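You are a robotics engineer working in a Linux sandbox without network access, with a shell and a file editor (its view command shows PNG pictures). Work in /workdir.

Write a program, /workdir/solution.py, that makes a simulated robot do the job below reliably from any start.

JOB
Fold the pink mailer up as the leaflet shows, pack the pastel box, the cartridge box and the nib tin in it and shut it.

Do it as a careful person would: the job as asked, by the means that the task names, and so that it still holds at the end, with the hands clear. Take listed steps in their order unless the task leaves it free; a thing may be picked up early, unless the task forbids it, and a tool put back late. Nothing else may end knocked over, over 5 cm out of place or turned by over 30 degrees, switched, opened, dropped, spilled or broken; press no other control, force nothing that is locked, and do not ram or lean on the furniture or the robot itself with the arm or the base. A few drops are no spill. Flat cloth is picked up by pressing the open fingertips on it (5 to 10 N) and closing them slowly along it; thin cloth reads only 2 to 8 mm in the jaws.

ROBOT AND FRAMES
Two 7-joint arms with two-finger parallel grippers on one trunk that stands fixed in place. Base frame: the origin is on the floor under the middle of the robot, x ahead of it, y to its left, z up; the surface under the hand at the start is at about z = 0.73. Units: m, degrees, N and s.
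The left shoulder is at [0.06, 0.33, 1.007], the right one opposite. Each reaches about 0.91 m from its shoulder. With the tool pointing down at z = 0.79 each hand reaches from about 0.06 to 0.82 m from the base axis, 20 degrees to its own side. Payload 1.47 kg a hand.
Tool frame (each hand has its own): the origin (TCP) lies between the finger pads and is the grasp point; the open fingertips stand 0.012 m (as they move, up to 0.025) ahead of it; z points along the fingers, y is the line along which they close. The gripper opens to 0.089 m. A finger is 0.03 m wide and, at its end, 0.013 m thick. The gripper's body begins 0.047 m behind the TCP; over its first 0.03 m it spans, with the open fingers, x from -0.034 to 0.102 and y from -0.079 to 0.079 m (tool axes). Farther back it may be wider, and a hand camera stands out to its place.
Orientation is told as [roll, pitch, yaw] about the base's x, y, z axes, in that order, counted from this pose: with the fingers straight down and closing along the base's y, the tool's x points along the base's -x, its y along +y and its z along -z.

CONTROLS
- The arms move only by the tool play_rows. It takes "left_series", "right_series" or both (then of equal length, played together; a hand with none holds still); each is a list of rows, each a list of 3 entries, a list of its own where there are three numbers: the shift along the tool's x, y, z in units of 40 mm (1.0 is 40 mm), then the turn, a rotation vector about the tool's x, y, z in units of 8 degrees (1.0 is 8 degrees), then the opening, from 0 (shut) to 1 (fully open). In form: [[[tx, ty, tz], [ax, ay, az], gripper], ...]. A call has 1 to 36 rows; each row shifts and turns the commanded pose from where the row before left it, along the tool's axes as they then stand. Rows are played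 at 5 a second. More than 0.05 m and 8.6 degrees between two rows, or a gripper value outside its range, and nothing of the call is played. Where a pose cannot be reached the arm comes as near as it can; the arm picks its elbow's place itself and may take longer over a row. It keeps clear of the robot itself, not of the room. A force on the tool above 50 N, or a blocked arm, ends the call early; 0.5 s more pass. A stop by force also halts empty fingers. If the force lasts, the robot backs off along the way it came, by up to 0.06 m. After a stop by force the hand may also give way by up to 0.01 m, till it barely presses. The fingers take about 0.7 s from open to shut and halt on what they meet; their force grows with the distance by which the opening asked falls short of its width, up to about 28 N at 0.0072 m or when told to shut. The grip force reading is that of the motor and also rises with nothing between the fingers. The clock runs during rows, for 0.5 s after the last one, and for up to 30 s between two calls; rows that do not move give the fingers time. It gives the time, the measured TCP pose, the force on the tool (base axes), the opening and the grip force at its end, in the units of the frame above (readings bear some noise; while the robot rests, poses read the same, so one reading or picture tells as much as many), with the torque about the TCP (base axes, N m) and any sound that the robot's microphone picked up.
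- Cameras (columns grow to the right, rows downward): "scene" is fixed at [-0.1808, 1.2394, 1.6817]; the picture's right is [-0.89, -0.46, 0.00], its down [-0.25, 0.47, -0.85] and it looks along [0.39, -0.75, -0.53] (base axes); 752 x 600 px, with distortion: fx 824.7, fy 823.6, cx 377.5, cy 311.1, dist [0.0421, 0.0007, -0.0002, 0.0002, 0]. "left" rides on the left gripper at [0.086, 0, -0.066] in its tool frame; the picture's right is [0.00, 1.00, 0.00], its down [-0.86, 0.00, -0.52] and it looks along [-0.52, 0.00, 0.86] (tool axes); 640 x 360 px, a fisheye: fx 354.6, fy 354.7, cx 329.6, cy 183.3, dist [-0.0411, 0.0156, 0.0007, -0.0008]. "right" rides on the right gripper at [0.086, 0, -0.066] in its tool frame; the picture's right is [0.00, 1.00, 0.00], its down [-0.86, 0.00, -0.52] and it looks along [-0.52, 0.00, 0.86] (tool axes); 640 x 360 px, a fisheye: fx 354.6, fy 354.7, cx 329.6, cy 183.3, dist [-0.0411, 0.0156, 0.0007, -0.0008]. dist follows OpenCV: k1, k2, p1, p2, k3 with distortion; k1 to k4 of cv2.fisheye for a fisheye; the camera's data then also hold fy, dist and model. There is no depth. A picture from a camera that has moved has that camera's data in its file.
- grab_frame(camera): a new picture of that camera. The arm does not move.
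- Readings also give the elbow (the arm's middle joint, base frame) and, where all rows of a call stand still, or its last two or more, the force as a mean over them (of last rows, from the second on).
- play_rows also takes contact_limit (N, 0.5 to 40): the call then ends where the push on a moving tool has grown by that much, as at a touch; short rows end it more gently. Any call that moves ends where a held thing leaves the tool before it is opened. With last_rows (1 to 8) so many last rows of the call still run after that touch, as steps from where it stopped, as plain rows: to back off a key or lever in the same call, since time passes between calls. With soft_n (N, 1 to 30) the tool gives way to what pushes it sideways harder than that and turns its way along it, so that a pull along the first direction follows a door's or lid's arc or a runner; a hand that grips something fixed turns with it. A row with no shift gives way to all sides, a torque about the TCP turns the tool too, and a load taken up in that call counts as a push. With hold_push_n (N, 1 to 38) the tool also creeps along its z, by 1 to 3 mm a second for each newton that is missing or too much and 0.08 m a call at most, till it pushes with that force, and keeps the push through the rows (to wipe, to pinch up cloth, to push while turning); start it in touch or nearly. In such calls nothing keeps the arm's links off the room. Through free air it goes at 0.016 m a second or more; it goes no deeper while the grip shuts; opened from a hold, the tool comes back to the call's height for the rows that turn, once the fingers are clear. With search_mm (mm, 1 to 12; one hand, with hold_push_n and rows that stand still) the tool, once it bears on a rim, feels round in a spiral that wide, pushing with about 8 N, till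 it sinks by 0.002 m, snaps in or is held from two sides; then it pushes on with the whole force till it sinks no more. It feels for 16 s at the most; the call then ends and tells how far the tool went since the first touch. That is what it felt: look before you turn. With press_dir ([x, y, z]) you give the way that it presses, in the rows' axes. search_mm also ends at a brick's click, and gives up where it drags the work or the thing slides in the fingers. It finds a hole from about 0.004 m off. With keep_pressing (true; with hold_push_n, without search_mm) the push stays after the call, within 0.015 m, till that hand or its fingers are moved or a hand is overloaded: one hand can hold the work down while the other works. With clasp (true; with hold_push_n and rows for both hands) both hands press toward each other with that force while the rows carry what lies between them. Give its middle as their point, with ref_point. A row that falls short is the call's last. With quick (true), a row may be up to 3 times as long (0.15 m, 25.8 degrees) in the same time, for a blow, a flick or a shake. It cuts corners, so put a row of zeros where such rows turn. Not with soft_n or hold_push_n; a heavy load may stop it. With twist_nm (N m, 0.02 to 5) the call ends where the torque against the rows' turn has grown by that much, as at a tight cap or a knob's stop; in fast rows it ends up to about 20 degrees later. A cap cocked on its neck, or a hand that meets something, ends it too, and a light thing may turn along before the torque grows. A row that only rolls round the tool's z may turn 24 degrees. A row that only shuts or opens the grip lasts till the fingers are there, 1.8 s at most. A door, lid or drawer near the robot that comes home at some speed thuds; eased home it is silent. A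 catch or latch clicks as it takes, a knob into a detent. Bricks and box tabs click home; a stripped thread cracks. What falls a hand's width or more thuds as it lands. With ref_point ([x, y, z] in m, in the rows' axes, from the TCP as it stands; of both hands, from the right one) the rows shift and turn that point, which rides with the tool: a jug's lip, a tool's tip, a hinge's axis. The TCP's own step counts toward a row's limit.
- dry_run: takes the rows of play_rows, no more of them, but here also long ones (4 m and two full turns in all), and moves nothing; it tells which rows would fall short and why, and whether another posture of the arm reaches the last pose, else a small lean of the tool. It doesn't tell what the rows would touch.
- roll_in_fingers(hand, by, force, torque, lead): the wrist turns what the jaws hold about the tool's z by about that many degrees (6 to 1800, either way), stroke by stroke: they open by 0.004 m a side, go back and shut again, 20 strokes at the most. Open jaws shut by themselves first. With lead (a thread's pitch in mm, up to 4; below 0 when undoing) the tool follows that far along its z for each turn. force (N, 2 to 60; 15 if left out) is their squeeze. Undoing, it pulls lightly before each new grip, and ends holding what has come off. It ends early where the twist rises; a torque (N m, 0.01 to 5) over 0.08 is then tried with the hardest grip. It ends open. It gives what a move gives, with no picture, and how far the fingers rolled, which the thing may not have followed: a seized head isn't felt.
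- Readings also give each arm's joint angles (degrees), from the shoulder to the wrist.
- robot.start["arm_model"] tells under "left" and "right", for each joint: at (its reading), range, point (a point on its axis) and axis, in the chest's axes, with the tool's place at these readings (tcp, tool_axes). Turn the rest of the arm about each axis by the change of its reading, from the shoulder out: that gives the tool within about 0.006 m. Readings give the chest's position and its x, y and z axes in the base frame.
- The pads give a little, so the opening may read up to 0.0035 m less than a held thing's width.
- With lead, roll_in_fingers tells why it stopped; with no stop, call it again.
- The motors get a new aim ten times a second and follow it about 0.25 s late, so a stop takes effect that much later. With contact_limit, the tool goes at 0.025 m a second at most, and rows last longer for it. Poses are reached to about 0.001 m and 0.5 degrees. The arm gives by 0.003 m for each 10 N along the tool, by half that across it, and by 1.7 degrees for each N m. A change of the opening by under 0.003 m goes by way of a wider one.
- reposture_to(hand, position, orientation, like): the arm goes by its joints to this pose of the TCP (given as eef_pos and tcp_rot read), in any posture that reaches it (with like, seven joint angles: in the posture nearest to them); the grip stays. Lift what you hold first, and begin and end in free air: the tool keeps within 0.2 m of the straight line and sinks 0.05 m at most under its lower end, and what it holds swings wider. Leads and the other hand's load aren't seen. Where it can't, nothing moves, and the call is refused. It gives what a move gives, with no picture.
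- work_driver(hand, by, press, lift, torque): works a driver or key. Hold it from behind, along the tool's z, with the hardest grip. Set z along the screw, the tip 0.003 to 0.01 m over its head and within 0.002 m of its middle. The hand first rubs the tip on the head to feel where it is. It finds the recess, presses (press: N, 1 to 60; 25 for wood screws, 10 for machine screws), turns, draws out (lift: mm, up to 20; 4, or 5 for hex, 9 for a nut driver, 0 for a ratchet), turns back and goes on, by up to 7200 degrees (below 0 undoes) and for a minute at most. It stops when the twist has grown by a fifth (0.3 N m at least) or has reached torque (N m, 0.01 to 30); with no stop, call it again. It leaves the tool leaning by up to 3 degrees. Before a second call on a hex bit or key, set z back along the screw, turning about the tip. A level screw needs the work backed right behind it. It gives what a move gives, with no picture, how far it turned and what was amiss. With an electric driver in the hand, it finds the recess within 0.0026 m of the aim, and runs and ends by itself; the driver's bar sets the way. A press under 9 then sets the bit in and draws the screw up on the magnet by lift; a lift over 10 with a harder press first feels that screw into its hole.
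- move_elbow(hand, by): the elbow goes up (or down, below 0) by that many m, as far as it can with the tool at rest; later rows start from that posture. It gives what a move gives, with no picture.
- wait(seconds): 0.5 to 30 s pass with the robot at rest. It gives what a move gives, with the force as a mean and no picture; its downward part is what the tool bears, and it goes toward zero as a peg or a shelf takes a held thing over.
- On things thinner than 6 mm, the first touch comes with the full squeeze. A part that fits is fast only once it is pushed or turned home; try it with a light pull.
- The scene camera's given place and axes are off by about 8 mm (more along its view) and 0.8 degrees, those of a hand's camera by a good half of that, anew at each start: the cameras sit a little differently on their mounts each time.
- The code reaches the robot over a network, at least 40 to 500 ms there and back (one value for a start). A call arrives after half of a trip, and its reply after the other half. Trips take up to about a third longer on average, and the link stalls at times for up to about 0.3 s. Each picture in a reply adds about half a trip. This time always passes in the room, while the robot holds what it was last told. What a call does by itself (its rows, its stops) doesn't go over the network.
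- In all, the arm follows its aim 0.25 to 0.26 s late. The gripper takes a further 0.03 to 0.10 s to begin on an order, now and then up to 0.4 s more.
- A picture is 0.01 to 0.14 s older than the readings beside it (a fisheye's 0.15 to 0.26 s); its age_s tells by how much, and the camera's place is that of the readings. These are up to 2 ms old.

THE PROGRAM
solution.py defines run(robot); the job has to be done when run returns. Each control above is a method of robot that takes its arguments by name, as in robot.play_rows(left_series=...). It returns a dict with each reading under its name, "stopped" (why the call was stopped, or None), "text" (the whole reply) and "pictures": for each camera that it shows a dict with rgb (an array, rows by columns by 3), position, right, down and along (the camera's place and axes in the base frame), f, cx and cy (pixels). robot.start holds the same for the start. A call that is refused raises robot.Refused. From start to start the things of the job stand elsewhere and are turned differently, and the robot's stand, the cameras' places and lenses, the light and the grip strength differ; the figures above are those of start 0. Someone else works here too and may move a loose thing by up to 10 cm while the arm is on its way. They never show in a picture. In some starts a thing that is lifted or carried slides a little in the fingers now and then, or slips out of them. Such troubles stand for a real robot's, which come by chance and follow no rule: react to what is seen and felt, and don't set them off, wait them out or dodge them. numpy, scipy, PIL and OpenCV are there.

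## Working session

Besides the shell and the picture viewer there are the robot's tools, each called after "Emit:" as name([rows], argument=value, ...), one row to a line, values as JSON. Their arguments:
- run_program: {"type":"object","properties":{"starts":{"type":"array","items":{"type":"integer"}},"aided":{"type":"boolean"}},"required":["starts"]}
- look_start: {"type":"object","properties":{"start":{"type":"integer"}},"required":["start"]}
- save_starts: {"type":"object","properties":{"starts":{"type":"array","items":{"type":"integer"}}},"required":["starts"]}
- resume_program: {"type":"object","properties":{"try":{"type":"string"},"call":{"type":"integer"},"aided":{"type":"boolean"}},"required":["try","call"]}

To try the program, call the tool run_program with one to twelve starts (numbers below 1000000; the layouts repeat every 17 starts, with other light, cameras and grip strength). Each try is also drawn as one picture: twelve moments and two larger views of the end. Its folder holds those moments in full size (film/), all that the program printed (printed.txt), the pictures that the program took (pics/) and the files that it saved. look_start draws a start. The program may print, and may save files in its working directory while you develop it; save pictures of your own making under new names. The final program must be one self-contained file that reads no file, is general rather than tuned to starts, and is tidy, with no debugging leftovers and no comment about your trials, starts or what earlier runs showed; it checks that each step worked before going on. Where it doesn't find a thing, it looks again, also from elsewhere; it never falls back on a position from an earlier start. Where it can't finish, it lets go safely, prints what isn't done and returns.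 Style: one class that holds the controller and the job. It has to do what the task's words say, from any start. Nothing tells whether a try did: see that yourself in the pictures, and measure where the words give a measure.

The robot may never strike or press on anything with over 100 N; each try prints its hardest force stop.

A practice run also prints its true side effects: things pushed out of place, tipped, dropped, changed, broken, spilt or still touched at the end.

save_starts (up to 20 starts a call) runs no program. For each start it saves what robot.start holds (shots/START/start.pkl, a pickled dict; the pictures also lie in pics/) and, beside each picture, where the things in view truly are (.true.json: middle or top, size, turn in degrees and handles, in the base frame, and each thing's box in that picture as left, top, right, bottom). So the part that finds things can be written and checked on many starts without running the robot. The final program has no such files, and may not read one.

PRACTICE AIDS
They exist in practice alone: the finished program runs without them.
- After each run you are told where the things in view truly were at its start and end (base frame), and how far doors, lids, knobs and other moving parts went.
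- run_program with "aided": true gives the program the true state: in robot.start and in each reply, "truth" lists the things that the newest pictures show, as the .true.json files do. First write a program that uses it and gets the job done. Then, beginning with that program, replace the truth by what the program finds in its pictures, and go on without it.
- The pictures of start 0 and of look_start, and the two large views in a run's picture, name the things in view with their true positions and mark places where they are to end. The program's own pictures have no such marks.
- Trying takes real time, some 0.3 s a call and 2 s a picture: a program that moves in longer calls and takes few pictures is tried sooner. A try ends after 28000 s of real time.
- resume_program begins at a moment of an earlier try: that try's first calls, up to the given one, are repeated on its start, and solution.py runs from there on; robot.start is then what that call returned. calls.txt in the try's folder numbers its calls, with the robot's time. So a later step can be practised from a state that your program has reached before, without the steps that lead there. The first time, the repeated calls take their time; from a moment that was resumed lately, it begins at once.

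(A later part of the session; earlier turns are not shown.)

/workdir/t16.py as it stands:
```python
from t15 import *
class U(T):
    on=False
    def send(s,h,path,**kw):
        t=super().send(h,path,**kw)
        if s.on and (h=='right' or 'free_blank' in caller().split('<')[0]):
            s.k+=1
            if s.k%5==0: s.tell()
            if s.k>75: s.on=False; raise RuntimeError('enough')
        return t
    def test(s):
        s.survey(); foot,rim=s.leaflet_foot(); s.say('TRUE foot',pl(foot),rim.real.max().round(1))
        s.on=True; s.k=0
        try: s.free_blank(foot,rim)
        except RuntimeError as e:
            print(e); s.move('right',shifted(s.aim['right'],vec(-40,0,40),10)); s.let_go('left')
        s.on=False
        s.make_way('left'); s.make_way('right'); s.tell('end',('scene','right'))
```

Emit:
run_program(starts=[16,3], aided=true)

```text
start 16: the program ran to its end; ended at 294 s after 126 calls; force stops 0; side effects: none; picture: runs/140_start16/film.png
truly, at the start (base frame, m): pink mailer middle [0.555, -0.184, 0.733], turned 45.0 degrees; pastel box middle [0.329, 0.118, 0.739], turned 135.0 degrees; pink mailer inside top [0.552, -0.181, 0.734], turned 45.0 degrees; cartridge box middle [0.324, -0.17, 0.738], turned 38.0 degrees; nib tin middle [0.509, 0.168, 0.738], turned 154.0 degrees; pink mailer left wall top middle [0.452, -0.288, 0.733], turned to -0.1 degrees (shut 90.0, open 0.0); pink mailer left inner wall middle [0.43, -0.31, 0.733], turned to 0.2 degrees (shut 90.0, open 0.0); pink mailer left outer wall middle [0.473, -0.266, 0.733], turned to -0.1 degrees (shut 90.0, open 0.0); pink mailer left front ear middle [0.534, -0.312, 0.735], turned to -0.1 degrees (shut 90.0, open 0.0); teal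 art marker cap middle [0.42, 0.239, 0.74], turned 82.0 degrees; pink mailer left back ear middle [0.427, -0.207, 0.732], turned to 0.4 degrees (shut 90.0, open 0.0); yellow art marker cap middle [0.328, 0.236, 0.74], turned 102.0 degrees; orange art marker cap middle [0.436, 0.291, 0.74], turned 89.0 degrees; pink mailer front wall middle [0.609, -0.237, 0.735], turned to -0.1 degrees (shut 90.0, open 0.0); pink mailer left lid wing middle [0.379, -0.146, 0.732], turned to 0.6 degrees (shut 90.0, open 0.0); album spacer middle [0.414, -0.495, 0.747], turned -90.0 degrees
truly, at the end (base frame, m): pink mailer middle [0.601, -0.264, 0.733], turned 53.0 degrees; pastel box middle [0.329, 0.118, 0.739], turned 135.0 degrees; pink mailer inside top [0.598, -0.261, 0.734], turned 53.0 degrees; cartridge box middle [0.315, -0.177, 0.738], turned 34.0 degrees; nib tin middle [0.509, 0.168, 0.738], turned 154.0 degrees; album spacer middle [0.414, -0.495, 0.747], turned -90.0 degrees; album spacer middle [0.37, -0.495, 0.747], turned -90.0 degrees; green art marker cap middle [0.429, 0.396, 0.74], turned 80.0 degrees; marker stand middle [0.4, 0.54, 0.761], turned -90.0 degrees; album spacer middle [0.326, -0.495, 0.747], turned -90.0 degrees; purple art marker cap middle [0.43, 0.342, 0.74], turned 98.0 degrees; spacer rest middle [0.348, -0.495, 0.738], turned 0.0 degrees; pink art marker cap middle [0.306, 0.392, 0.74], turned 103.0 degrees; pink mailer left inner wall middle [0.495, -0.405, 0.733], turned to 0.0 degrees (shut 90.0, open 0.0); album spacer middle [0.282, -0.495, 0.747], turned -90.0 degrees; red art marker cap middle [0.317, 0.347, 0.74], turned 87.0 degrees
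truly, parts that move: pink mailer left wall top turns from 90 (shut) to 0 (open) degrees: -0.1 at the start, -0.1 to -0 on the way, -0 at the end; pink mailer left inner wall turns from 90 (shut) to 0 (open) degrees: 0.2 at the start, 0 to 0.2 on the way, 0 at the end; pink mailer left outer wall turns from 90 (shut) to 0 (open) degrees: -0.1 at the start, -0.3 to -0 on the way, -0.1 at the end; pink mailer left front ear turns from 90 (shut) to 0 (open) degrees: -0.1 at the start, -0.1 to -0.1 on the way, -0.1 at the end; pink mailer left back ear turns from 90 (shut) to 0 (open) degrees: 0.4 at the start, 0.4 to 0.4 on the way, 0.4 at the end; pink mailer front wall turns from 90 (shut) to 0 (open) degrees: -0.1 at the start, -0.4 to -0.1 on the way, -0.3 at the end; pink mailer left lid wing turns from 90 (shut) to 0 (open) degrees: 0.6 at the start, 0.4 to 0.6 on the way, 0.5 at the end; pink mailer back wall turns from 90 (shut) to 0 (open) degrees: 1.1 at the start, 0.6 to 1.2 on the way, 1 at the end
enough

start 3: the program ran to its end; ended at 331 s after 187 calls; force stops 1, the hardest at 50 N; side effects: none; picture: runs/140_start3/film.png
truly, at the start (base frame, m): pink mailer middle [0.592, -0.103, 0.732], turned 139.0 degrees; pastel box middle [0.47, 0.104, 0.739], turned -73.0 degrees; pink mailer inside top [0.59, -0.106, 0.734], turned 139.0 degrees; cartridge box middle [0.673, -0.003, 0.738], turned 89.0 degrees; nib tin middle [0.614, 0.153, 0.738], turned 45.0 degrees; pink mailer lid middle [0.493, -0.218, 0.732], turned to 0.0 degrees (shut 90.0, open 0.0); pink mailer right lid wing middle [0.42, -0.154, 0.732], turned to 0.2 degrees (shut 90.0, open 0.0); pink mailer tuck flap middle [0.446, -0.272, 0.732], turned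 to 0.1 degrees (shut 90.0, open 0.0); pink mailer back wall middle [0.542, -0.161, 0.732], turned to 0.8 degrees (shut 90.0, open 0.0); pink mailer right back ear middle [0.463, -0.091, 0.732], turned to 0.1 degrees (shut 90.0, open 0.0); pink mailer left lid wing middle [0.566, -0.281, 0.732], turned to 0.3 degrees (shut 90.0, open 0.0); pink mailer left back ear middle [0.623, -0.23, 0.732], turned to 0.2 degrees (shut 90.0, open 0.0); yellow art marker cap middle [0.428, 0.186, 0.74], turned 102.0 degrees; blue art marker cap middle [0.407, 0.236, 0.74], turned 102.0 degrees; pink mailer right outer wall middle [0.505, -0.027, 0.733], turned to -0.1 degrees (shut 90.0, open 0.0); teal art marker cap middle [0.52, 0.189, 0.74], turned 82.0 degrees
truly, at the end (base frame, m): pink mailer middle [0.637, -0.042, 0.733], turned 134.0 degrees; pastel box middle [0.455, 0.133, 0.739], turned -67.0 degrees; pink mailer inside top [0.634, -0.044, 0.734], turned 134.0 degrees; cartridge box middle [0.72, 0.054, 0.738], turned 111.0 degrees; nib tin middle [0.614, 0.153, 0.738], turned 45.0 degrees; marker stand middle [0.5, 0.49, 0.761], turned -90.0 degrees; pink art marker cap middle [0.406, 0.342, 0.74], turned 103.0 degrees; album spacer middle [0.382, -0.545, 0.747], turned -90.0 degrees; album spacer middle [0.426, -0.545, 0.747], turned -90.0 degrees; album spacer middle [0.47, -0.545, 0.747], turned -90.0 degrees; red art marker cap middle [0.417, 0.297, 0.74], turned 87.0 degrees; spacer rest middle [0.448, -0.545, 0.738], turned 0.0 degrees; album spacer middle [0.514, -0.545, 0.747], turned -90.0 degrees; green art marker cap middle [0.529, 0.346, 0.74], turned 80.0 degrees; purple art marker cap middle [0.53, 0.292, 0.74], turned 98.0 degrees; blue art marker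 cap middle [0.407, 0.236, 0.74], turned 102.0 degrees
truly, parts that move: pink mailer lid turns from 90 (shut) to 0 (open) degrees: 0 at the start, -0.2 to 0.2 on the way, 0.2 at the end; pink mailer right lid wing turns from 90 (shut) to 0 (open) degrees: 0.2 at the start, 0.2 to 0.7 on the way, 0.6 at the end; pink mailer tuck flap turns from 90 (shut) to 0 (open) degrees: 0.1 at the start, -0.1 to 0.7 on the way, 0.1 at the end; pink mailer back wall turns from 90 (shut) to 0 (open) degrees: 0.8 at the start, 0.8 to 1.2 on the way, 1.1 at the end; pink mailer right back ear turns from 90 (shut) to 0 (open) degrees: 0.1 at the start, 0.1 to 0.4 on the way, 0.4 at the end; pink mailer left lid wing turns from 90 (shut) to 0 (open) degrees: 0.3 at the start, 0.3 to 0.5 on the way, 0.5 at the end; pink mailer left back ear turns from 90 (shut) to 0 (open) degrees: 0.2 at the start, 0.2 to 0.4 on the way, 0.3 at the end; pink mailer right outer wall turns from 90 (shut) to 0 (open) degrees: -0.1 at the start, -0.2 to -0 on the way, -0.1 at the end
enough
```

```bash
cd /workdir; grep -h "^TRUE\|^!" runs/140_start16/log.txt runs/140_start3/log.txt | cut -c1-220
```

```text
TRUE foot [714.  -91.3   0. ] 20.0
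TRUE  t=72 [ 568.9 -220.1   48.3] (736-97j) [0.73, 0.735] ([0.813, -0.188], -90.0) overlap 21.6 L [ 463.9 -102.6  738.4] [-2.2  4.6 35.6] R [719.4 -90.  763.5] [0. 0. 0.]
TRUE  t=87 [ 572.1 -220.8   48.8] (738-97j) [0.73, 0.735] ([0.816, -0.184], -90.0) overlap 20.8 L [ 465.2 -103.1  738.5] [-1.7  3.4 37.8] R [726.8 -88.9 763.6] [-6.4  0.5  2.5]
TRUE  t=100 [ 576.1 -221.8   49.2] (741-97j) [0.73, 0.735] ([0.82, -0.181], -91.0) overlap 18.5 L [ 466.8 -104.2  738.8] [ 0.6  0.6 35.4] R [732.3 -87.5 764.3] [-7.7  0.9  4. ]
TRUE  t=115 [ 580.8 -223.1   49.8] (744-96j) [0.73, 0.735] ([0.824, -0.177], -92.0) overlap 16.6 L [ 468.8 -104.7  738.7] [ 2.8 -0.7 35.2] R [738.2 -85.8 764. ] [-10.    1.7   4. ]
TRUE  t=130 [ 584.8 -224.5   50.1] (748-97j) [0.73, 0.735] ([0.828, -0.174], -93.0) overlap 14.8 L [ 469.7 -104.9  738.6] [ 3.  -0.1 37.9] R [744.  -86.1 764.9] [-9.5  1.2  4.5]
TRUE  t=144 [ 588.8 -226.1   50.2] (751-98j) [0.73, 0.735] ([0.833, -0.173], -94.0) overlap 12.4 L [ 470.8 -105.1  738.8] [ 4.4 -0.4 37. ] R [749.4 -86.4 765.2] [-10.2   1.9   5.1]
TRUE  t=157 [ 592.5 -229.3   50.1] (755-102j) [0.73, 0.735] ([0.837, -0.174], -95.0) overlap 11.4 L [ 471.1 -104.8  738.8] [ 5.1 -0.8 36.6] R [755.  -86.7 765.3] [-11.9   0.6   6. ]
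TRUE  t=170 [ 596.  -232.    50.1] (759-104j) [0.73, 0.735] ([0.841, -0.173], -94.0) overlap 12.2 L [ 471.  -104.7  738.8] [ 4.8 -0.4 36.8] R [757.5 -87.4 765.2] [-13.8  -1.5   7.1]
TRUE  t=183 [ 600.6 -233.1   50.8] (762-104j) [0.73, 0.735] ([0.845, -0.172], -93.0) overlap 12.5 L [ 471.1 -104.8  738.8] [ 5.  -0.9 36.4] R [759.4 -88.1 765.2] [-15.3  -1.8   7.5]
TRUE  t=196 [ 606.1 -233.3   51.7] (765-101j) [0.73, 0.735] ([0.848, -0.173], -91.0) overlap 15.0 L [ 471.3 -105.1  738.8] [ 5.5 -0.9 36.1] R [761.9 -89.3 765.4] [-13.3  -1.9   6.9]
TRUE  t=212 [ 599.4 -233.2   52. ] (758-100j) [0.73, 0.735] ([0.841, -0.17], -91.0) overlap 14.8 L [ 461.6 -103.9  738.8] [12.  -0.6 35.7] R [731.6 -90.2 762.6] [ 0.1  0.1 -0.2]
TRUE  t=226 [ 578.  -233.7   52.2] (736-100j) [0.73, 0.735] ([0.819, -0.166], -90.0) overlap 16.1 L [ 426.9 -102.4  739. ] [19.1  1.4 36.6] R [729.4 -89.2 763. ] [-6.2 -0.7  2. ]
TRUE  t=240 [ 579.2 -234.2   52.4] (737-100j) [0.73, 0.735] ([0.821, -0.164], -92.0) overlap 12.7 L [ 417.6 -102.4  739. ] [15.9  2.2 39.6] R [733.3 -85.7 763.2] [-11.4   0.6   4.6]
TRUE  t=253 [ 582.6 -237.    52.5] (740-103j) [0.73, 0.735] ([0.825, -0.165], -93.0) overlap 10.9 L [ 416.  -102.1  738.8] [13.9  3.2 41.2] R [739.1 -85.1 763.8] [-12.7   0.2   4.9]
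TRUE  t=268 [ 588.1 -241.    52.7] (745-106j) [0.731, 0.736] ([0.83, -0.166], -94.0) overlap 10.0 L [ 413.1 -101.5  738.8] [12.4  3.9 39.6] R [745.6 -86.8 764.6] [-11.7   0.2   5.8]
!  119 left let_go:1009 stopped in row 10 (left hand): the held thing left the tool; the commanded pose is now the measured one
TRUE end t=292 [ 601. -263.   53.] (757-127j) [0.73, 0.735] None overlap None L [ 400.   430.  1009.8] [-0.8  0.8 -0.3] R [ 400.  -430.2 1010.4] [-0.3 -0.4 -0.3]
TRUE foot [ 750.  -196.2   -4. ] 27.3
TRUE  t=72 [614.4 -68.9 130.1] (778-197j) [0.73, 0.735] ([0.854, -0.215], -92.0) overlap 22.3 L [ 500.5 -190.2  738.5] [-4.2  6.6 36.4] R [ 756.  -194.6  762.6] [-0.1 -0.1  0.2]
TRUE  t=84 [615.7 -69.1 130. ] (779-198j) [0.73, 0.735] ([0.855, -0.217], -92.0) overlap 22.2 L [ 501.1 -190.7  738.5] [-2.9  5.3 35.3] R [ 766.1 -195.8  763.1] [-4.9 -0.6  2.9]
TRUE  t=96 [618.3 -68.7 130.2] (782-197j) [0.73, 0.735] ([0.861, -0.217], -90.0) overlap 19.9 L [ 503.3 -191.4  738.5] [-1.2  4.6 36.8] R [ 771.5 -197.1  763.5] [-7.3 -1.6  4.1]
TRUE  t=107 [621.2 -67.5 130.3] (785-196j) [0.73, 0.735] ([0.867, -0.216], -89.0) overlap 17.3 L [ 505.4 -191.6  738.6] [ 1.7  2.7 35.3] R [ 777.1 -197.5  763.5] [-9.6 -1.6  4.6]
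TRUE  t=119 [623.2 -65.  131. ] (788-191j) [0.73, 0.735] ([0.873, -0.213], -87.0) overlap 15.8 L [ 507.1 -191.7  738.9] [ 2.9  3.2 35.8] R [ 783.2 -197.3  763.8] [-10.1  -1.6   5.5]
TRUE  t=130 [625.8 -63.1 131. ] (791-189j) [0.73, 0.735] ([0.879, -0.211], -85.0) overlap 13.5 L [ 508.2 -191.6  738.8] [ 4.9  1.6 35.2] R [ 788.9 -197.3  764. ] [-9.9 -1.6  5.4]
TRUE  t=142 [629.  -60.7 131.3] (795-186j) [0.73, 0.735] ([0.885, -0.209], -84.0) overlap 12.0 L [ 508.9 -192.   738.9] [ 5.2  1.3 35.6] R [ 794.8 -197.   763.8] [-11.1  -1.1   6.1]
!  74 left press:461<free_blank:869 stopped in row 3 (left hand): the arm was blocked; the commanded pose is now the measured one
TRUE  t=154 [634.8 -57.5 131.9] (802-181j) [0.73, 0.735] ([0.893, -0.207], -83.0) overlap 12.0 L [ 510.2 -192.6  739.8] [-0.2  0.1  3.7] R [ 801.1 -197.1  762.4] [-0.2  0.1  0.1]
!  91 left free_blank:865 stopped in row 8 (left hand): the arm was blocked; the commanded pose is now the measured one
TRUE  t=187 [634.  -56.1 132.8] (803-177j) [0.73, 0.735] ([0.892, -0.212], -84.0) overlap 14.4 L [ 505.7 -197.7  740.2] [ 5.4 -1.6 14.9] R [ 766.2 -194.9  762.3] [0.  0.1 0.1]
!  108 left press:461<free_blank:866 stopped in row 4 (left hand): the arm was blocked; the commanded pose is now the measured one
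!  109 left free_blank:865 stopped in row 4 (left hand): the held thing left the tool; the commanded pose is now the measured one
TRUE  t=213 [631.9 -54.8 133.2] (802-174j) [0.73, 0.735] ([0.891, -0.217], -84.0) overlap 14.9 L [ 492.3 -200.   741. ] [ 5.5 -1.2 13.5] R [ 766.3 -194.9  762.3] [ 0.  -0.2  0.2]
TRUE  t=233 [633.1 -53.8 133.3] (803-173j) [0.73, 0.735] ([0.893, -0.221], -84.0) overlap 14.9 L [ 491.5 -201.6  740.7] [-4.   8.1 35.6] R [ 780.  -196.5  762.6] [-0.1 -0.   0. ]
TRUE  t=246 [633.9 -53.1 133.4] (804-172j) [0.73, 0.735] ([0.895, -0.223], -84.0) overlap 14.3 L [ 491.4 -202.7  740.6] [-4.9  9.6 37.9] R [ 792.8 -198.   763.3] [-0.  -0.  -0.2]
TRUE  t=258 [634.3 -52.2 133.7] (805-170j) [0.73, 0.735] ([0.896, -0.226], -83.0) overlap 15.8 L [ 491.1 -203.7  740.8] [ 7.2  0.2 31.7] R [ 766.7 -195.6  762.5] [ 0.1 -0.1  0. ]
!  144 left free_blank:865 stopped in row 8 (left hand): the arm was blocked; the commanded pose is now the measured one
!  145 left press:461<free_blank:866 stopped in row 2 (left hand): the held thing left the tool; the commanded pose is now the measured one
!  146 left press:461<free_blank:866 stopped in row 2 (left hand): the force on the tool passed its limit at 50 N (the readings are from after the stop); the commanded pose is now the measured one
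TRUE  t=289 [628.1 -49.8 133.9] (800-167j) [0.73, 0.735] ([0.892, -0.232], -83.0) overlap 15.1 L [ 476.4 -207.   741.5] [14.7 -1.1 34.4] R [ 766.6 -196.   762.6] [0. 0. 0.]
!  164 left press:461<free_blank:866 stopped in row 3 (left hand): the arm was blocked; the commanded pose is now the measured one
!  165 left free_blank:865 stopped in row 1 (left hand): the held thing left the tool; the commanded pose is now the measured one
TRUE  t=315 [629.7 -47.9 134. ] (801-165j) [0.73, 0.735] ([0.895, -0.237], -83.0) overlap 15.0 L [ 464.3 -209.2  742.2] [-4.7  9.3 37.4] R [ 773.1 -196.3  763.8] [-0.  -0.1  0.1]
TRUE end t=331 [637. -42. 134.] (809-159j) [0.73, 0.735] None overlap None L [ 398.8  430.  1009.5] [-0.4  0.   0.2] R [ 400.2 -429.8 1010.5] [-0.6 -0.4 -0.1]
```

```bash
cd /workdir && ls && cat mk.sh && wc -l job.py && cat solution.py | head -20
```

```text
__pycache__
aims
cam.py
core.py
dev.py
ed.py
geo0.py
grip.py
job.py
job_v1.py
job_v2.py
job_v3.py
job_v4.py
job_v5.py
job_v6.py
job_v7.py
job_v8.py
job_v9.py
kin.py
lg.sh
lib.py
mk.sh
mont.py
off.py
pics
push.py
runs
rv.py
shots
sim.py
solution.py
st.py
start0
t0.py
t1.py
t10.py
t11.py
t12.py
t13.py
t14.py
t15.py
t16.py
t2.py
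t3.py
t4.py
t5.py
t6.py
t7.py
t8.py
t9.py
v
#!/bin/bash
# mk.sh final | log | dev N
cd /workdir
if [ "$1" = final ]; then grep -v "self.debug" job.py > solution.py
elif [ "$1" = log ]; then (cat job.py; grep -v "^from job" dev.py; printf "\n\ndef run(robot):\n    Dev(robot).go(${2:-10})\n") > solution.py
else printf "import sys\nsys.path.insert(0, '/workdir')\nfrom dev import Dev\n\n\ndef run(robot):\n    Dev(robot).go($2)\n" > solution.py; fi
1446 job.py
import sys; sys.path.insert(0,'/workdir')
from t16 import *
def run(robot): U(robot).test()
```

```bash
cd /workdir && sed -n 1,420p job.py
```

```text
import re
from collections import namedtuple
from contextlib import suppress
from itertools import product

import cv2
import numpy as np
from scipy import ndimage
from scipy.optimize import minimize
from scipy.spatial.transform import Rotation

Pose = namedtuple('Pose', 'p R gap step', defaults=(25,))
Frame = namedtuple('Frame', 'origin axes')
Picture = namedtuple('Picture', 'hand lens camera tint kind blush')

HANDS = ('left', 'right')
OTHER = {'left': 'right', 'right': 'left'}
SIDE = {'left': -1, 'right': 1}
SHOULDER = {'left': np.array([60., 330., 0.]), 'right': np.array([60., -330., 0.])}
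UP = np.array([0., 0., 1.])
TOOL_DOWN = np.diag([-1., 1., -1.])
OPEN = 88.8
CARD = 2.6
LID_LEAN = 6

THINGS = {'pastel box': (78, 50, 18), 'cartridge box': (58, 40, 17), 'nib tin': (60, 36, 17)}

# The flat blank in mm: x to its right side, y toward its lid, from the middle of its floor.
# Each panel has its parent and its outline, which runs anticlockwise and begins with the crease.
PANELS = {
    'floor': (None, [(-88, -49), (88, -49), (88, 49), (-88, 49)]),
    'front wall': ('floor', [(85, -49), (-85, -49), (-85, -104), (-10, -104), (-7, -97), (0, -94), (7, -97), (10, -104),
                             (85, -104)]),
    'back wall': ('floor', [(-85, 49), (85, 49), (85, 104), (-85, 104)]),
    'lid': ('back wall', [(-77.3, 104), (77.3, 104), (77.3, 198.5), (-77.3, 198.5)]),
    'tuck': ('lid', [(-73, 198.5), (73, 198.5), (73, 228), (70.5, 238), (63, 245.5), (53, 248), (-53, 248), (-63, 245.5),
                     (-70.5, 238), (-73, 228)]),
    'right front ear': ('front wall', [(85, -51.5), (85, -102), (106, -100.5), (130, -85), (130, -56), (126, -52)]),
    'right back ear': ('back wall', [(85, 102), (85, 51.5), (126, 52), (130, 56), (130, 85), (106, 100.5)]),
    'right outer wall': ('floor', [(88, 50), (88, -50), (143, -50), (143, 50)]),
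    'right wall top': ('right outer wall', [(143, 46.5), (143, -46.5), (150, -46.5), (150, 46.5)]),
    'right inner wall': ('right wall top', [(150, 46.5), (150, -46.5), (203.5, -43), (203.5, -10), (205.5, -9), (205.5, 9),
                                            (203.5, 10), (203.5, 43)]),
    'right wing': ('lid', [(77.3, 192), (77.3, 107), (92, 110), (107, 124), (123.5, 148), (123.5, 177)])}
PANELS.update({name.replace('right', 'left'):
               (parent.replace('right', 'left'), [(-x, y) for x, y in ring[1::-1] + ring[:1:-1]])
               for name, (parent, ring) in PANELS.items() if 'right' in name})
HALF_OUTLINE = [(85, -104), (85, -102), (106, -100.5), (130, -85), (130, -51), (143, -50), (150, -46.5), (203.5, -43),
                (203.5, 43), (150, 46.5), (143, 50), (130, 51), (130, 85), (106, 100.5), (85, 103), (77.3, 107),
                (92, 110), (107, 124), (123.5, 148), (123.5, 177), (77.3, 192), (73, 198.5), (73, 228), (67, 242),
                (53, 248)]
OUTLINE = np.array(HALF_OUTLINE + [(-x, y) for x, y in HALF_OUTLINE[::-1]])
# Where a finger can push the blank: x, y, the middle heading of the push and how far it may stray from that.
PINS = [(145, 57.3, 225, 45), (145, -57.3, 135, 45), (112, 108, 182, 42), (92.3, 198.8, 216, 36), (183, 51.5, 266, 10),
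        (183, -51.5, 94, 10), (45, -110.8, 90, 10), (30, 254.8, 270, 10), (218.5, 28, 180, 10), (218.5, -28, 180, 10)]
BALANCE = 49j
GYRATION = 122
CELL = 4
MAP_CORNER = 100 - 800j
MAP_SHAPE = (250, 400)
MAP = MAP_CORNER + CELL * (np.arange(MAP_SHAPE[0])[:, None] + 0.5 + 1j * (np.arange(MAP_SHAPE[1]) + 0.5))


def require(condition, trouble):
    if not condition:
        raise RuntimeError(trouble)


def vec(*values):
    return np.array(values, float)


def cos(angle):
    return np.cos(np.radians(angle))


def sin(angle):
    return np.sin(np.radians(angle))


def heading(angle):
    return vec(cos(angle), sin(angle), 0)


def azimuth(v):
    return np.degrees(np.arctan2(v[1], v[0]))


def wrap(angle):
    return (angle + 180) % 360 - 180


def flat(v):
    """A point or direction as a complex number in the table's plane."""
    return complex(v[0], v[1])


def turn(axis, angle):
    return Rotation.from_rotvec(np.asarray(axis, float) * angle, degrees=True).as_matrix()


def rotvec(R):
    return Rotation.from_matrix(R).as_rotvec(degrees=True)


def ahead(gap):
    """How far the fingertips stand ahead of the TCP at this opening."""
    return np.sqrt(55 ** 2 - (gap / 2 - 8.9) ** 2) - 29.85


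def tip(pose):
    return pose.p + pose.R[:, 2] * ahead(pose.gap)


def shifted(pose, by, step=25):
    return Pose(pose.p + by, pose.R, pose.gap, step)


def point(frame, *local):
    return frame.origin + frame.axes @ vec(*local)


def inner(frame, x, y, angle):
    """A frame that stands at (x, y) of another, turned by the angle."""
    return Frame(point(frame, x, y, 0), frame.axes @ turn(UP, angle))


def stance(frame, spot, camera, lean=(0, 0), gap=0, part=(0, 0), step=25):
    """The pose that puts a part of the fingertips (an offset from their middle) on a spot of the frame.

    camera is the heading of the camera's side, lean how far the wrist leans toward the frame's x and y.
    """
    side, up = frame.axes @ heading(camera), frame.axes[:, 2]
    tilt = turn(np.cross(up, frame.axes @ vec(*lean, 0)), 1)
    R = tilt @ np.stack([side, np.cross(side, up), -up], 1)
    return Pose(point(frame, *spot) - tilt @ frame.axes @ vec(*part, 0) - R[:, 2] * ahead(gap), R, gap, step)


def swung(pose, hinge, angle, step=25):
    """The pose carried round a crease: the frame's y axis, turning from its x toward its z."""
    spin, pivot = turn(np.cross(hinge.axes[:, 0], hinge.axes[:, 2]), angle), point(hinge, 0, 0, CARD / 2)
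    return Pose(pivot + spin @ (pose.p - pivot), spin @ pose.R, pose.gap, step)


def on_flap(angle, length, depth):
    """Where an upright finger's inner edge stands to hold a flap at this angle, reaching so deep past its end."""
    reach = (length * cos(angle), length * sin(angle) - depth) if angle < 90 else \
        ((length - depth) * cos(angle), (length - depth) * sin(angle))
    return reach[0] + CARD / 2 * sin(angle), 0, reach[1] + CARD / 2 * (1 - cos(angle))


def along_outline(corners, spacing):
    """Evenly spaced points round a polygon, as complex numbers."""
    ring = np.r_[corners, corners[:1]] @ (1, 1j)
    run = np.r_[0, np.cumsum(abs(np.diff(ring)))]
    return np.interp(np.arange(0, run[-1], spacing), run, ring)


def footprint(frame, outline, margin=0):
    """The cells of the map that an outline in this frame covers, or comes within the margin of."""
    cells = (flat(frame.origin) + flat(frame.axes[:, 0]) * (outline @ (1, 1j)) - MAP_CORNER) / CELL
    mask = cv2.fillPoly(np.zeros(MAP_SHAPE, np.uint8), [np.c_[cells.imag, cells.real].astype(np.int32)], 1)
    return distances(mask > 0) <= margin


def sample_map(chart, spots):
    cells = (np.asarray(spots) - MAP_CORNER) / CELL
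    return chart[np.clip(cells.real.astype(int), 0, MAP_SHAPE[0] - 1), np.clip(cells.imag.astype(int), 0, MAP_SHAPE[1] - 1)]


def distances(mask):
    return CELL * ndimage.distance_transform_edt(~mask)


def base_of(name):
    return vec((1, 1), (1, -1), (-1, -1), (-1, 1)) * THINGS[name][:2] / 2


def edge_marks(spacing):
    """Points along all panels' edges: each one's panel, its place and the edge's direction."""
    marks = []
    for number, (_, ring) in enumerate(PANELS.values()):
        for a, b in zip(ring, ring[1:] + ring[:1]):
            edge = vec(*b, 0) - vec(*a, 0)
            count = max(1, round(np.linalg.norm(edge) / spacing))
            marks += [(number, vec(*a, 0) + edge * (k + 0.5) / count, edge / np.linalg.norm(edge)) for k in range(count)]
    return [np.array(column) for column in zip(*marks)]


MARK_PANEL, MARK_PLACE, MARK_WAY = edge_marks(5)


def panel_frames(box, folds):
    """The origins and axes that carry the flat panels to their places, for these angles of the creases."""
    frames = {None: Frame(point(box, 0, 0, CARD / 2), box.axes)}
    for name, (parent, ring) in PANELS.items():
        start, crease = vec(*ring[0], 0), vec(*ring[1], 0) - vec(*ring[0], 0)
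        frames[name] = frames[parent]
        if folds.get(name):
            spin = turn(crease / np.linalg.norm(crease), folds[name])
            frames[name] = Frame(point(frames[parent], *(start - spin @ start)), frames[parent].axes @ spin)
    return Frame(*(np.array(column[1:]) for column in zip(*frames.values())))


def project(picture, mount, points):
    """The pixels of points in a hand's fisheye, whose mount is off by this shift and turn."""
    f, fy, cx, cy, dist = picture.lens
    seen = ((points - picture.camera.origin) @ picture.camera.axes - mount[:3]) @ turn(mount[3:], 1)
    radius = np.hypot(seen[..., 0], seen[..., 1]) + 1e-9
    angle = np.arctan2(radius, seen[..., 2])
    angle *= np.polyval([*dist[::-1], 1], np.minimum(angle, 1.4) ** 2)
    return seen[..., :2] * (angle / radius)[..., None] * (f, fy) + (cx, cy)


def mark_pixels(picture, mount, frames, ahead_by=0):
    """Where the edge marks show, each on the face turned to the camera, and which face that is."""
    facing = np.sign(((picture.camera.origin - frames.origin) * frames.axes[:, :, 2]).sum(1))[MARK_PANEL]
    places = MARK_PLACE + ahead_by * MARK_WAY + np.outer(facing, UP * CARD / 2)
    return project(picture, mount, frames.origin[MARK_PANEL] + np.einsum('nij,nj->ni', frames.axes[MARK_PANEL], places)), facing


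def silhouette(picture, pixels):
    mask = np.zeros(picture.kind.shape, np.uint8)
    for number in range(len(PANELS)):
        cv2.fillPoly(mask, [np.round(8 * pixels[MARK_PANEL == number]).astype(np.int32)], 1, shift=3)
    return mask


def sample(image, pixels, order=0):
    return ndimage.map_coordinates(image, [pixels[..., 1], pixels[..., 0]], order=order)


def match_edges(picture, mount, frames, reach):
    """Pairs marks on the mailer's silhouette with steps from pink to wood: gives the marks, normals and pixels."""
    pixels, facing = mark_pixels(picture, mount, frames)
    way = mark_pixels(picture, mount, frames, 1)[0] - pixels
    normals = way[:, ::-1] * (-1, 1) * (facing / np.linalg.norm(way, axis=1))[:, None]
    mask = silhouette(picture, pixels)
    marks = np.flatnonzero(sum(sample(mask, pixels + k * normals) for k in (2.5, 4, 6)) == 0)
    offsets = np.arange(-reach - 6, reach + 7)
    lines = pixels[marks, None] + offsets[:, None] * normals[marks, None]
    kind, blush = sample(picture.kind, lines), sample(picture.blush, lines, 1)
    slope = np.maximum(0, np.roll(blush, 1, 1) - np.roll(blush, -1, 1))
    step = (np.roll(kind, 3, 1) > 0) & (np.roll(kind, -5, 1) < 0) & (abs(offsets) <= reach)
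    merit = step * slope * (1 - 0.5 * (offsets / reach) ** 2)
    around = slope ** 2 * (abs(offsets - offsets[merit.argmax(1), None]) <= 2)
    found = merit.max(1, initial=0) > 0
    marks, shift = marks[found], around[found] @ offsets / around[found].sum(1)
    return marks, normals[marks], pixels[marks] + shift[:, None] * normals[marks]


def coloured(picture, name, glare):
    """The pixels that have a thing's colour; with glare, also the whitish ones that adjoin them."""
    red, blue, light = np.moveaxis(picture.tint, -1, 0)
    mask = {'pastel box': (blue > 0.45) & (red < -0.26) & (light > -1.2),
            'cartridge box': (red > -0.33) & ((blue < -0.28) | (red < -0.11) & (blue < 0.2) & (light > 0.3)) & (red < 0.05),
            'nib tin': (red < -0.44) & (blue < 0.27) & (light > -1)}[name]
    if glare:
        mask = ndimage.binary_dilation(mask, iterations=30, mask=(red < -0.09) & (light > -0.4))
    return cv2.morphologyEx(mask.astype(np.uint8), cv2.MORPH_CLOSE, np.ones((5, 5), np.uint8))


def pushes():
    """Each push of the blank: the finger's spot, its way in, the push's direction and the blank's turn per mm."""
    found = []
    for x, y, middle, spread in PINS:
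        for angle in np.linspace(middle - spread, middle + spread, 2 * (spread // 10) + 1):
            push = np.array([complex(x, y), complex(cos(middle), sin(middle)), complex(cos(angle), sin(angle))])
            found += [push, -push.conj()]
    spot, inward, direction = np.array(found).T
    return spot, inward, direction, ((spot - BALANCE).conj() * direction).imag / GYRATION ** 2


def pushed(middle, yaw, direction, curve, length):
    """Where a push leaves the blank's middle of balance, and its yaw in radians."""
    swing = curve * length
    return middle + direction * np.exp(1j * (yaw + swing / 2)) * length * np.sinc(swing / 2 / np.pi), yaw + swing


class MailerJob:
    def __init__(self, robot):
        self.robot = robot
        self.reply = robot.start
        self.aim = {hand: self.measured(hand) for hand in HANDS}
        self.table = Frame(vec(0, 0, 730), np.eye(3))
        self.wood = {}
        self.mount = {hand: np.zeros(6) for hand in HANDS}
        self.box = None
        self.folds = {}
        self.things = {}
        self.parked = set()
        self.busy = set()
        self.load = {}
        self.clicks = 0

    # Controller

    def measured(self, hand):
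        R = Rotation.from_euler('xyz', self.reply[hand + '_tcp_rot'], degrees=True).as_matrix() @ TOOL_DOWN
        return Pose(1000 * vec(*self.reply[hand + '_eef_pos']), R, 1000 * self.reply[hand + '_finger_gap'])

    def force(self, hand):
        return vec(*self.reply.get(hand + '_mean force', self.reply[hand + '_contact_force']))

    def route(self, hand, poses, swing=6):
        """One pose a row, from the present aim through the given poses."""
        path = [self.aim[hand]]
        for goal in poses:
            start = path[-1]
            spin = rotvec(start.R.T @ goal.R)
            rows = max(np.linalg.norm(goal.p - start.p) / goal.step, np.linalg.norm(spin) / swing)
            rows = max(1, int(np.ceil(rows - 1e-3)))
            path += [Pose(start.p + (goal.p - start.p) * k / rows, start.R @ turn(spin, k / rows), goal.gap, goal.step)
                     for k in range(1, rows + 1)]
        return path[1:]

    def rows(self, hand, path):
        return [[(a.R.T @ (b.p - a.p) / 40).tolist(), (rotvec(a.R.T @ b.R) / 8).tolist(),
                 float(np.clip(b.gap / OPEN, 0, 1))] for a, b in zip([self.aim[hand]] + path, path)]

    def slacken(self, *hands):
        """After a stop the robot aims at the poses where the hands are."""
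        for hand in hands:
            self.aim[hand] = self.measured(hand)._replace(gap=self.aim[hand].gap)

    def send(self, hand, path, **options):
        """Plays the rows; gives why they ended early, if they did."""
        self.reply = self.robot.play_rows(**{hand + '_series': self.rows(hand, path)}, **options)
        self.clicks += 'click' in self.reply['text']
        self.aim[hand] = path[-1]
        if self.reply['stopped']:
            self.slacken(*HANDS)
        elif 'short by' in self.reply['text']:
            self.slacken(hand)
            return 'out of reach'
        return self.reply['stopped']

    def move(self, hand, *poses, swing=6, rest=0, **options):
        """Moves through the poses; gives None, or why the hand did not get there.

        Any stop slackens both hands, so a holding hand then takes up its aim again. The move goes on where card only slid
        off a finger, and once after a jolt from a loose thing.
        """
        path, jolts = self.route(hand, poses, swing), 0
        path += [path[-1]] * rest
        for _ in range(12):
            holding = self.aim[OTHER[hand]]
            trouble = self.send(hand, path[:36], **options)
            stopped, text = self.reply['stopped'], self.reply['text']
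            if stopped and OTHER[hand] in self.busy:
                self.send(OTHER[hand], self.route(OTHER[hand], [self.aim[OTHER[hand]]] * 5 + [holding._replace(step=4)]))
            if hand in self.load and abs(self.measured(hand).gap - self.load[hand]) > 6:
                del self.load[hand]
                return 'dropped'
            row = re.search(r'row (\d+).*(left the tool|after the stop\);)', text) if stopped else None
            jolts += bool(row) and row[2] != 'left the tool'
            if row and jolts < 2:
                remaining = path[min(int(row[1]), len(path)) - 1:]
                path = self.route(hand, [remaining[0]._replace(step=min(8, remaining[0].step))], swing) + remaining[1:]
            elif stopped or len(path) <= 36:
                return trouble
            else:
                path = self.route(hand, path[36:], swing)
        return 'stopped again and again'

    def home(self, hand, pose):
        """Goes to a pose in free air by the joints, in the arm's natural posture."""
        outward = azimuth(pose.p - SHOULDER[hand])
        like = [SIDE[hand] * outward, 10, 0, 120, 0, 50, -SIDE[hand] * wrap(azimuth(pose.R[:, 0]) - outward)]
        angles = Rotation.from_matrix(pose.R @ TOOL_DOWN).as_euler('xyz', degrees=True)
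        pose = pose._replace(gap=self.aim[hand].gap)
        with suppress(self.robot.Refused):
            self.reply = self.robot.reposture_to(hand=hand, position=(pose.p / 1000).tolist(),
                                                 orientation=angles.tolist(), like=like)
            self.aim[hand] = pose
            if not self.reply['stopped'] and np.linalg.norm(self.measured(hand).p - pose.p) < 10:
                return
            self.slacken(*HANDS)
        self.move(hand, pose)

    def upright(self, hand, pose, height):
        axis = np.cross(pose.R[:, 2], -UP)
        R = turn(axis / max(np.linalg.norm(axis), 1e-9), np.degrees(np.arccos(min(1, -pose.R[2, 2])))) @ pose.R
        spot = tip(pose)
        spot[2] = max(spot[2], self.table.origin[2] + height)
        reach = (spot - SHOULDER[hand]) * (1, 1, 0)
        spot -= reach * max(0, 1 - (700 - max(0, spot[2] - 830) / 3) / np.linalg.norm(reach))
        return Pose(spot + UP * ahead(pose.gap), R, pose.gap, 50)

    def fly(self, hand, goal, height, later=0, rest=0):
        """Rises to the height, turns the way that the wrist allows, crosses over and eases down to the goal."""
        a, b = self.upright(hand, self.aim[hand], height), self.upright(hand, goal, height)
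        out_a, out_b = azimuth(a.p - SHOULDER[hand]), azimuth(b.p - SHOULDER[hand])
        twist = -SIDE[hand] * self.reply[hand + '_joint angles'][6]
        twist += wrap(azimuth(a.R[:, 0]) - out_a - twist)
        spin = wrap(azimuth(b.R[:, 0]) + later - out_b) - later - twist + wrap(out_b - out_a)
        rows = int(max(1, np.ceil(abs(spin) / 22), np.ceil(np.linalg.norm(b.p - a.p) / 50)))
        across = [Pose(a.p + (b.p - a.p) * k / rows, turn(UP, spin * k / rows) @ a.R, goal.gap, 50)
                  for k in range(1, rows + 1)]
        drop = tip(b)[2] - tip(goal)[2]
        down = [shifted(goal, UP * rise, 45) for rise in (drop, 70, 40, 20, 7, 0) if rise <= drop + 1e-6]
        return self.move(hand, a, a, *across, *down, swing=22.5, rest=rest, quick=True)

    def splay(self, hand):
        """How far the upper arm has rolled from its natural posture; far from it, joints run out of range."""
        return abs(self.reply[hand + '_joint angles'][2])

    def make_way(self, hand):
        """Takes an idle hand far to its own side, where the arm also has room to swing back into its natural posture."""
        rest = stance(self.table, (400, -430 * SIDE[hand], 280), -90 * SIDE[hand], gap=OPEN)
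        if hand not in self.busy:
            if np.linalg.norm(self.aim[hand].p - rest.p) > 20:
                self.fly(hand, rest, 280)
            if self.splay(hand) > 24:
                self.home(hand, rest)

    def limber(self, hand, limit=45):
        if self.splay(hand) > limit:
            self.make_way(hand)
```

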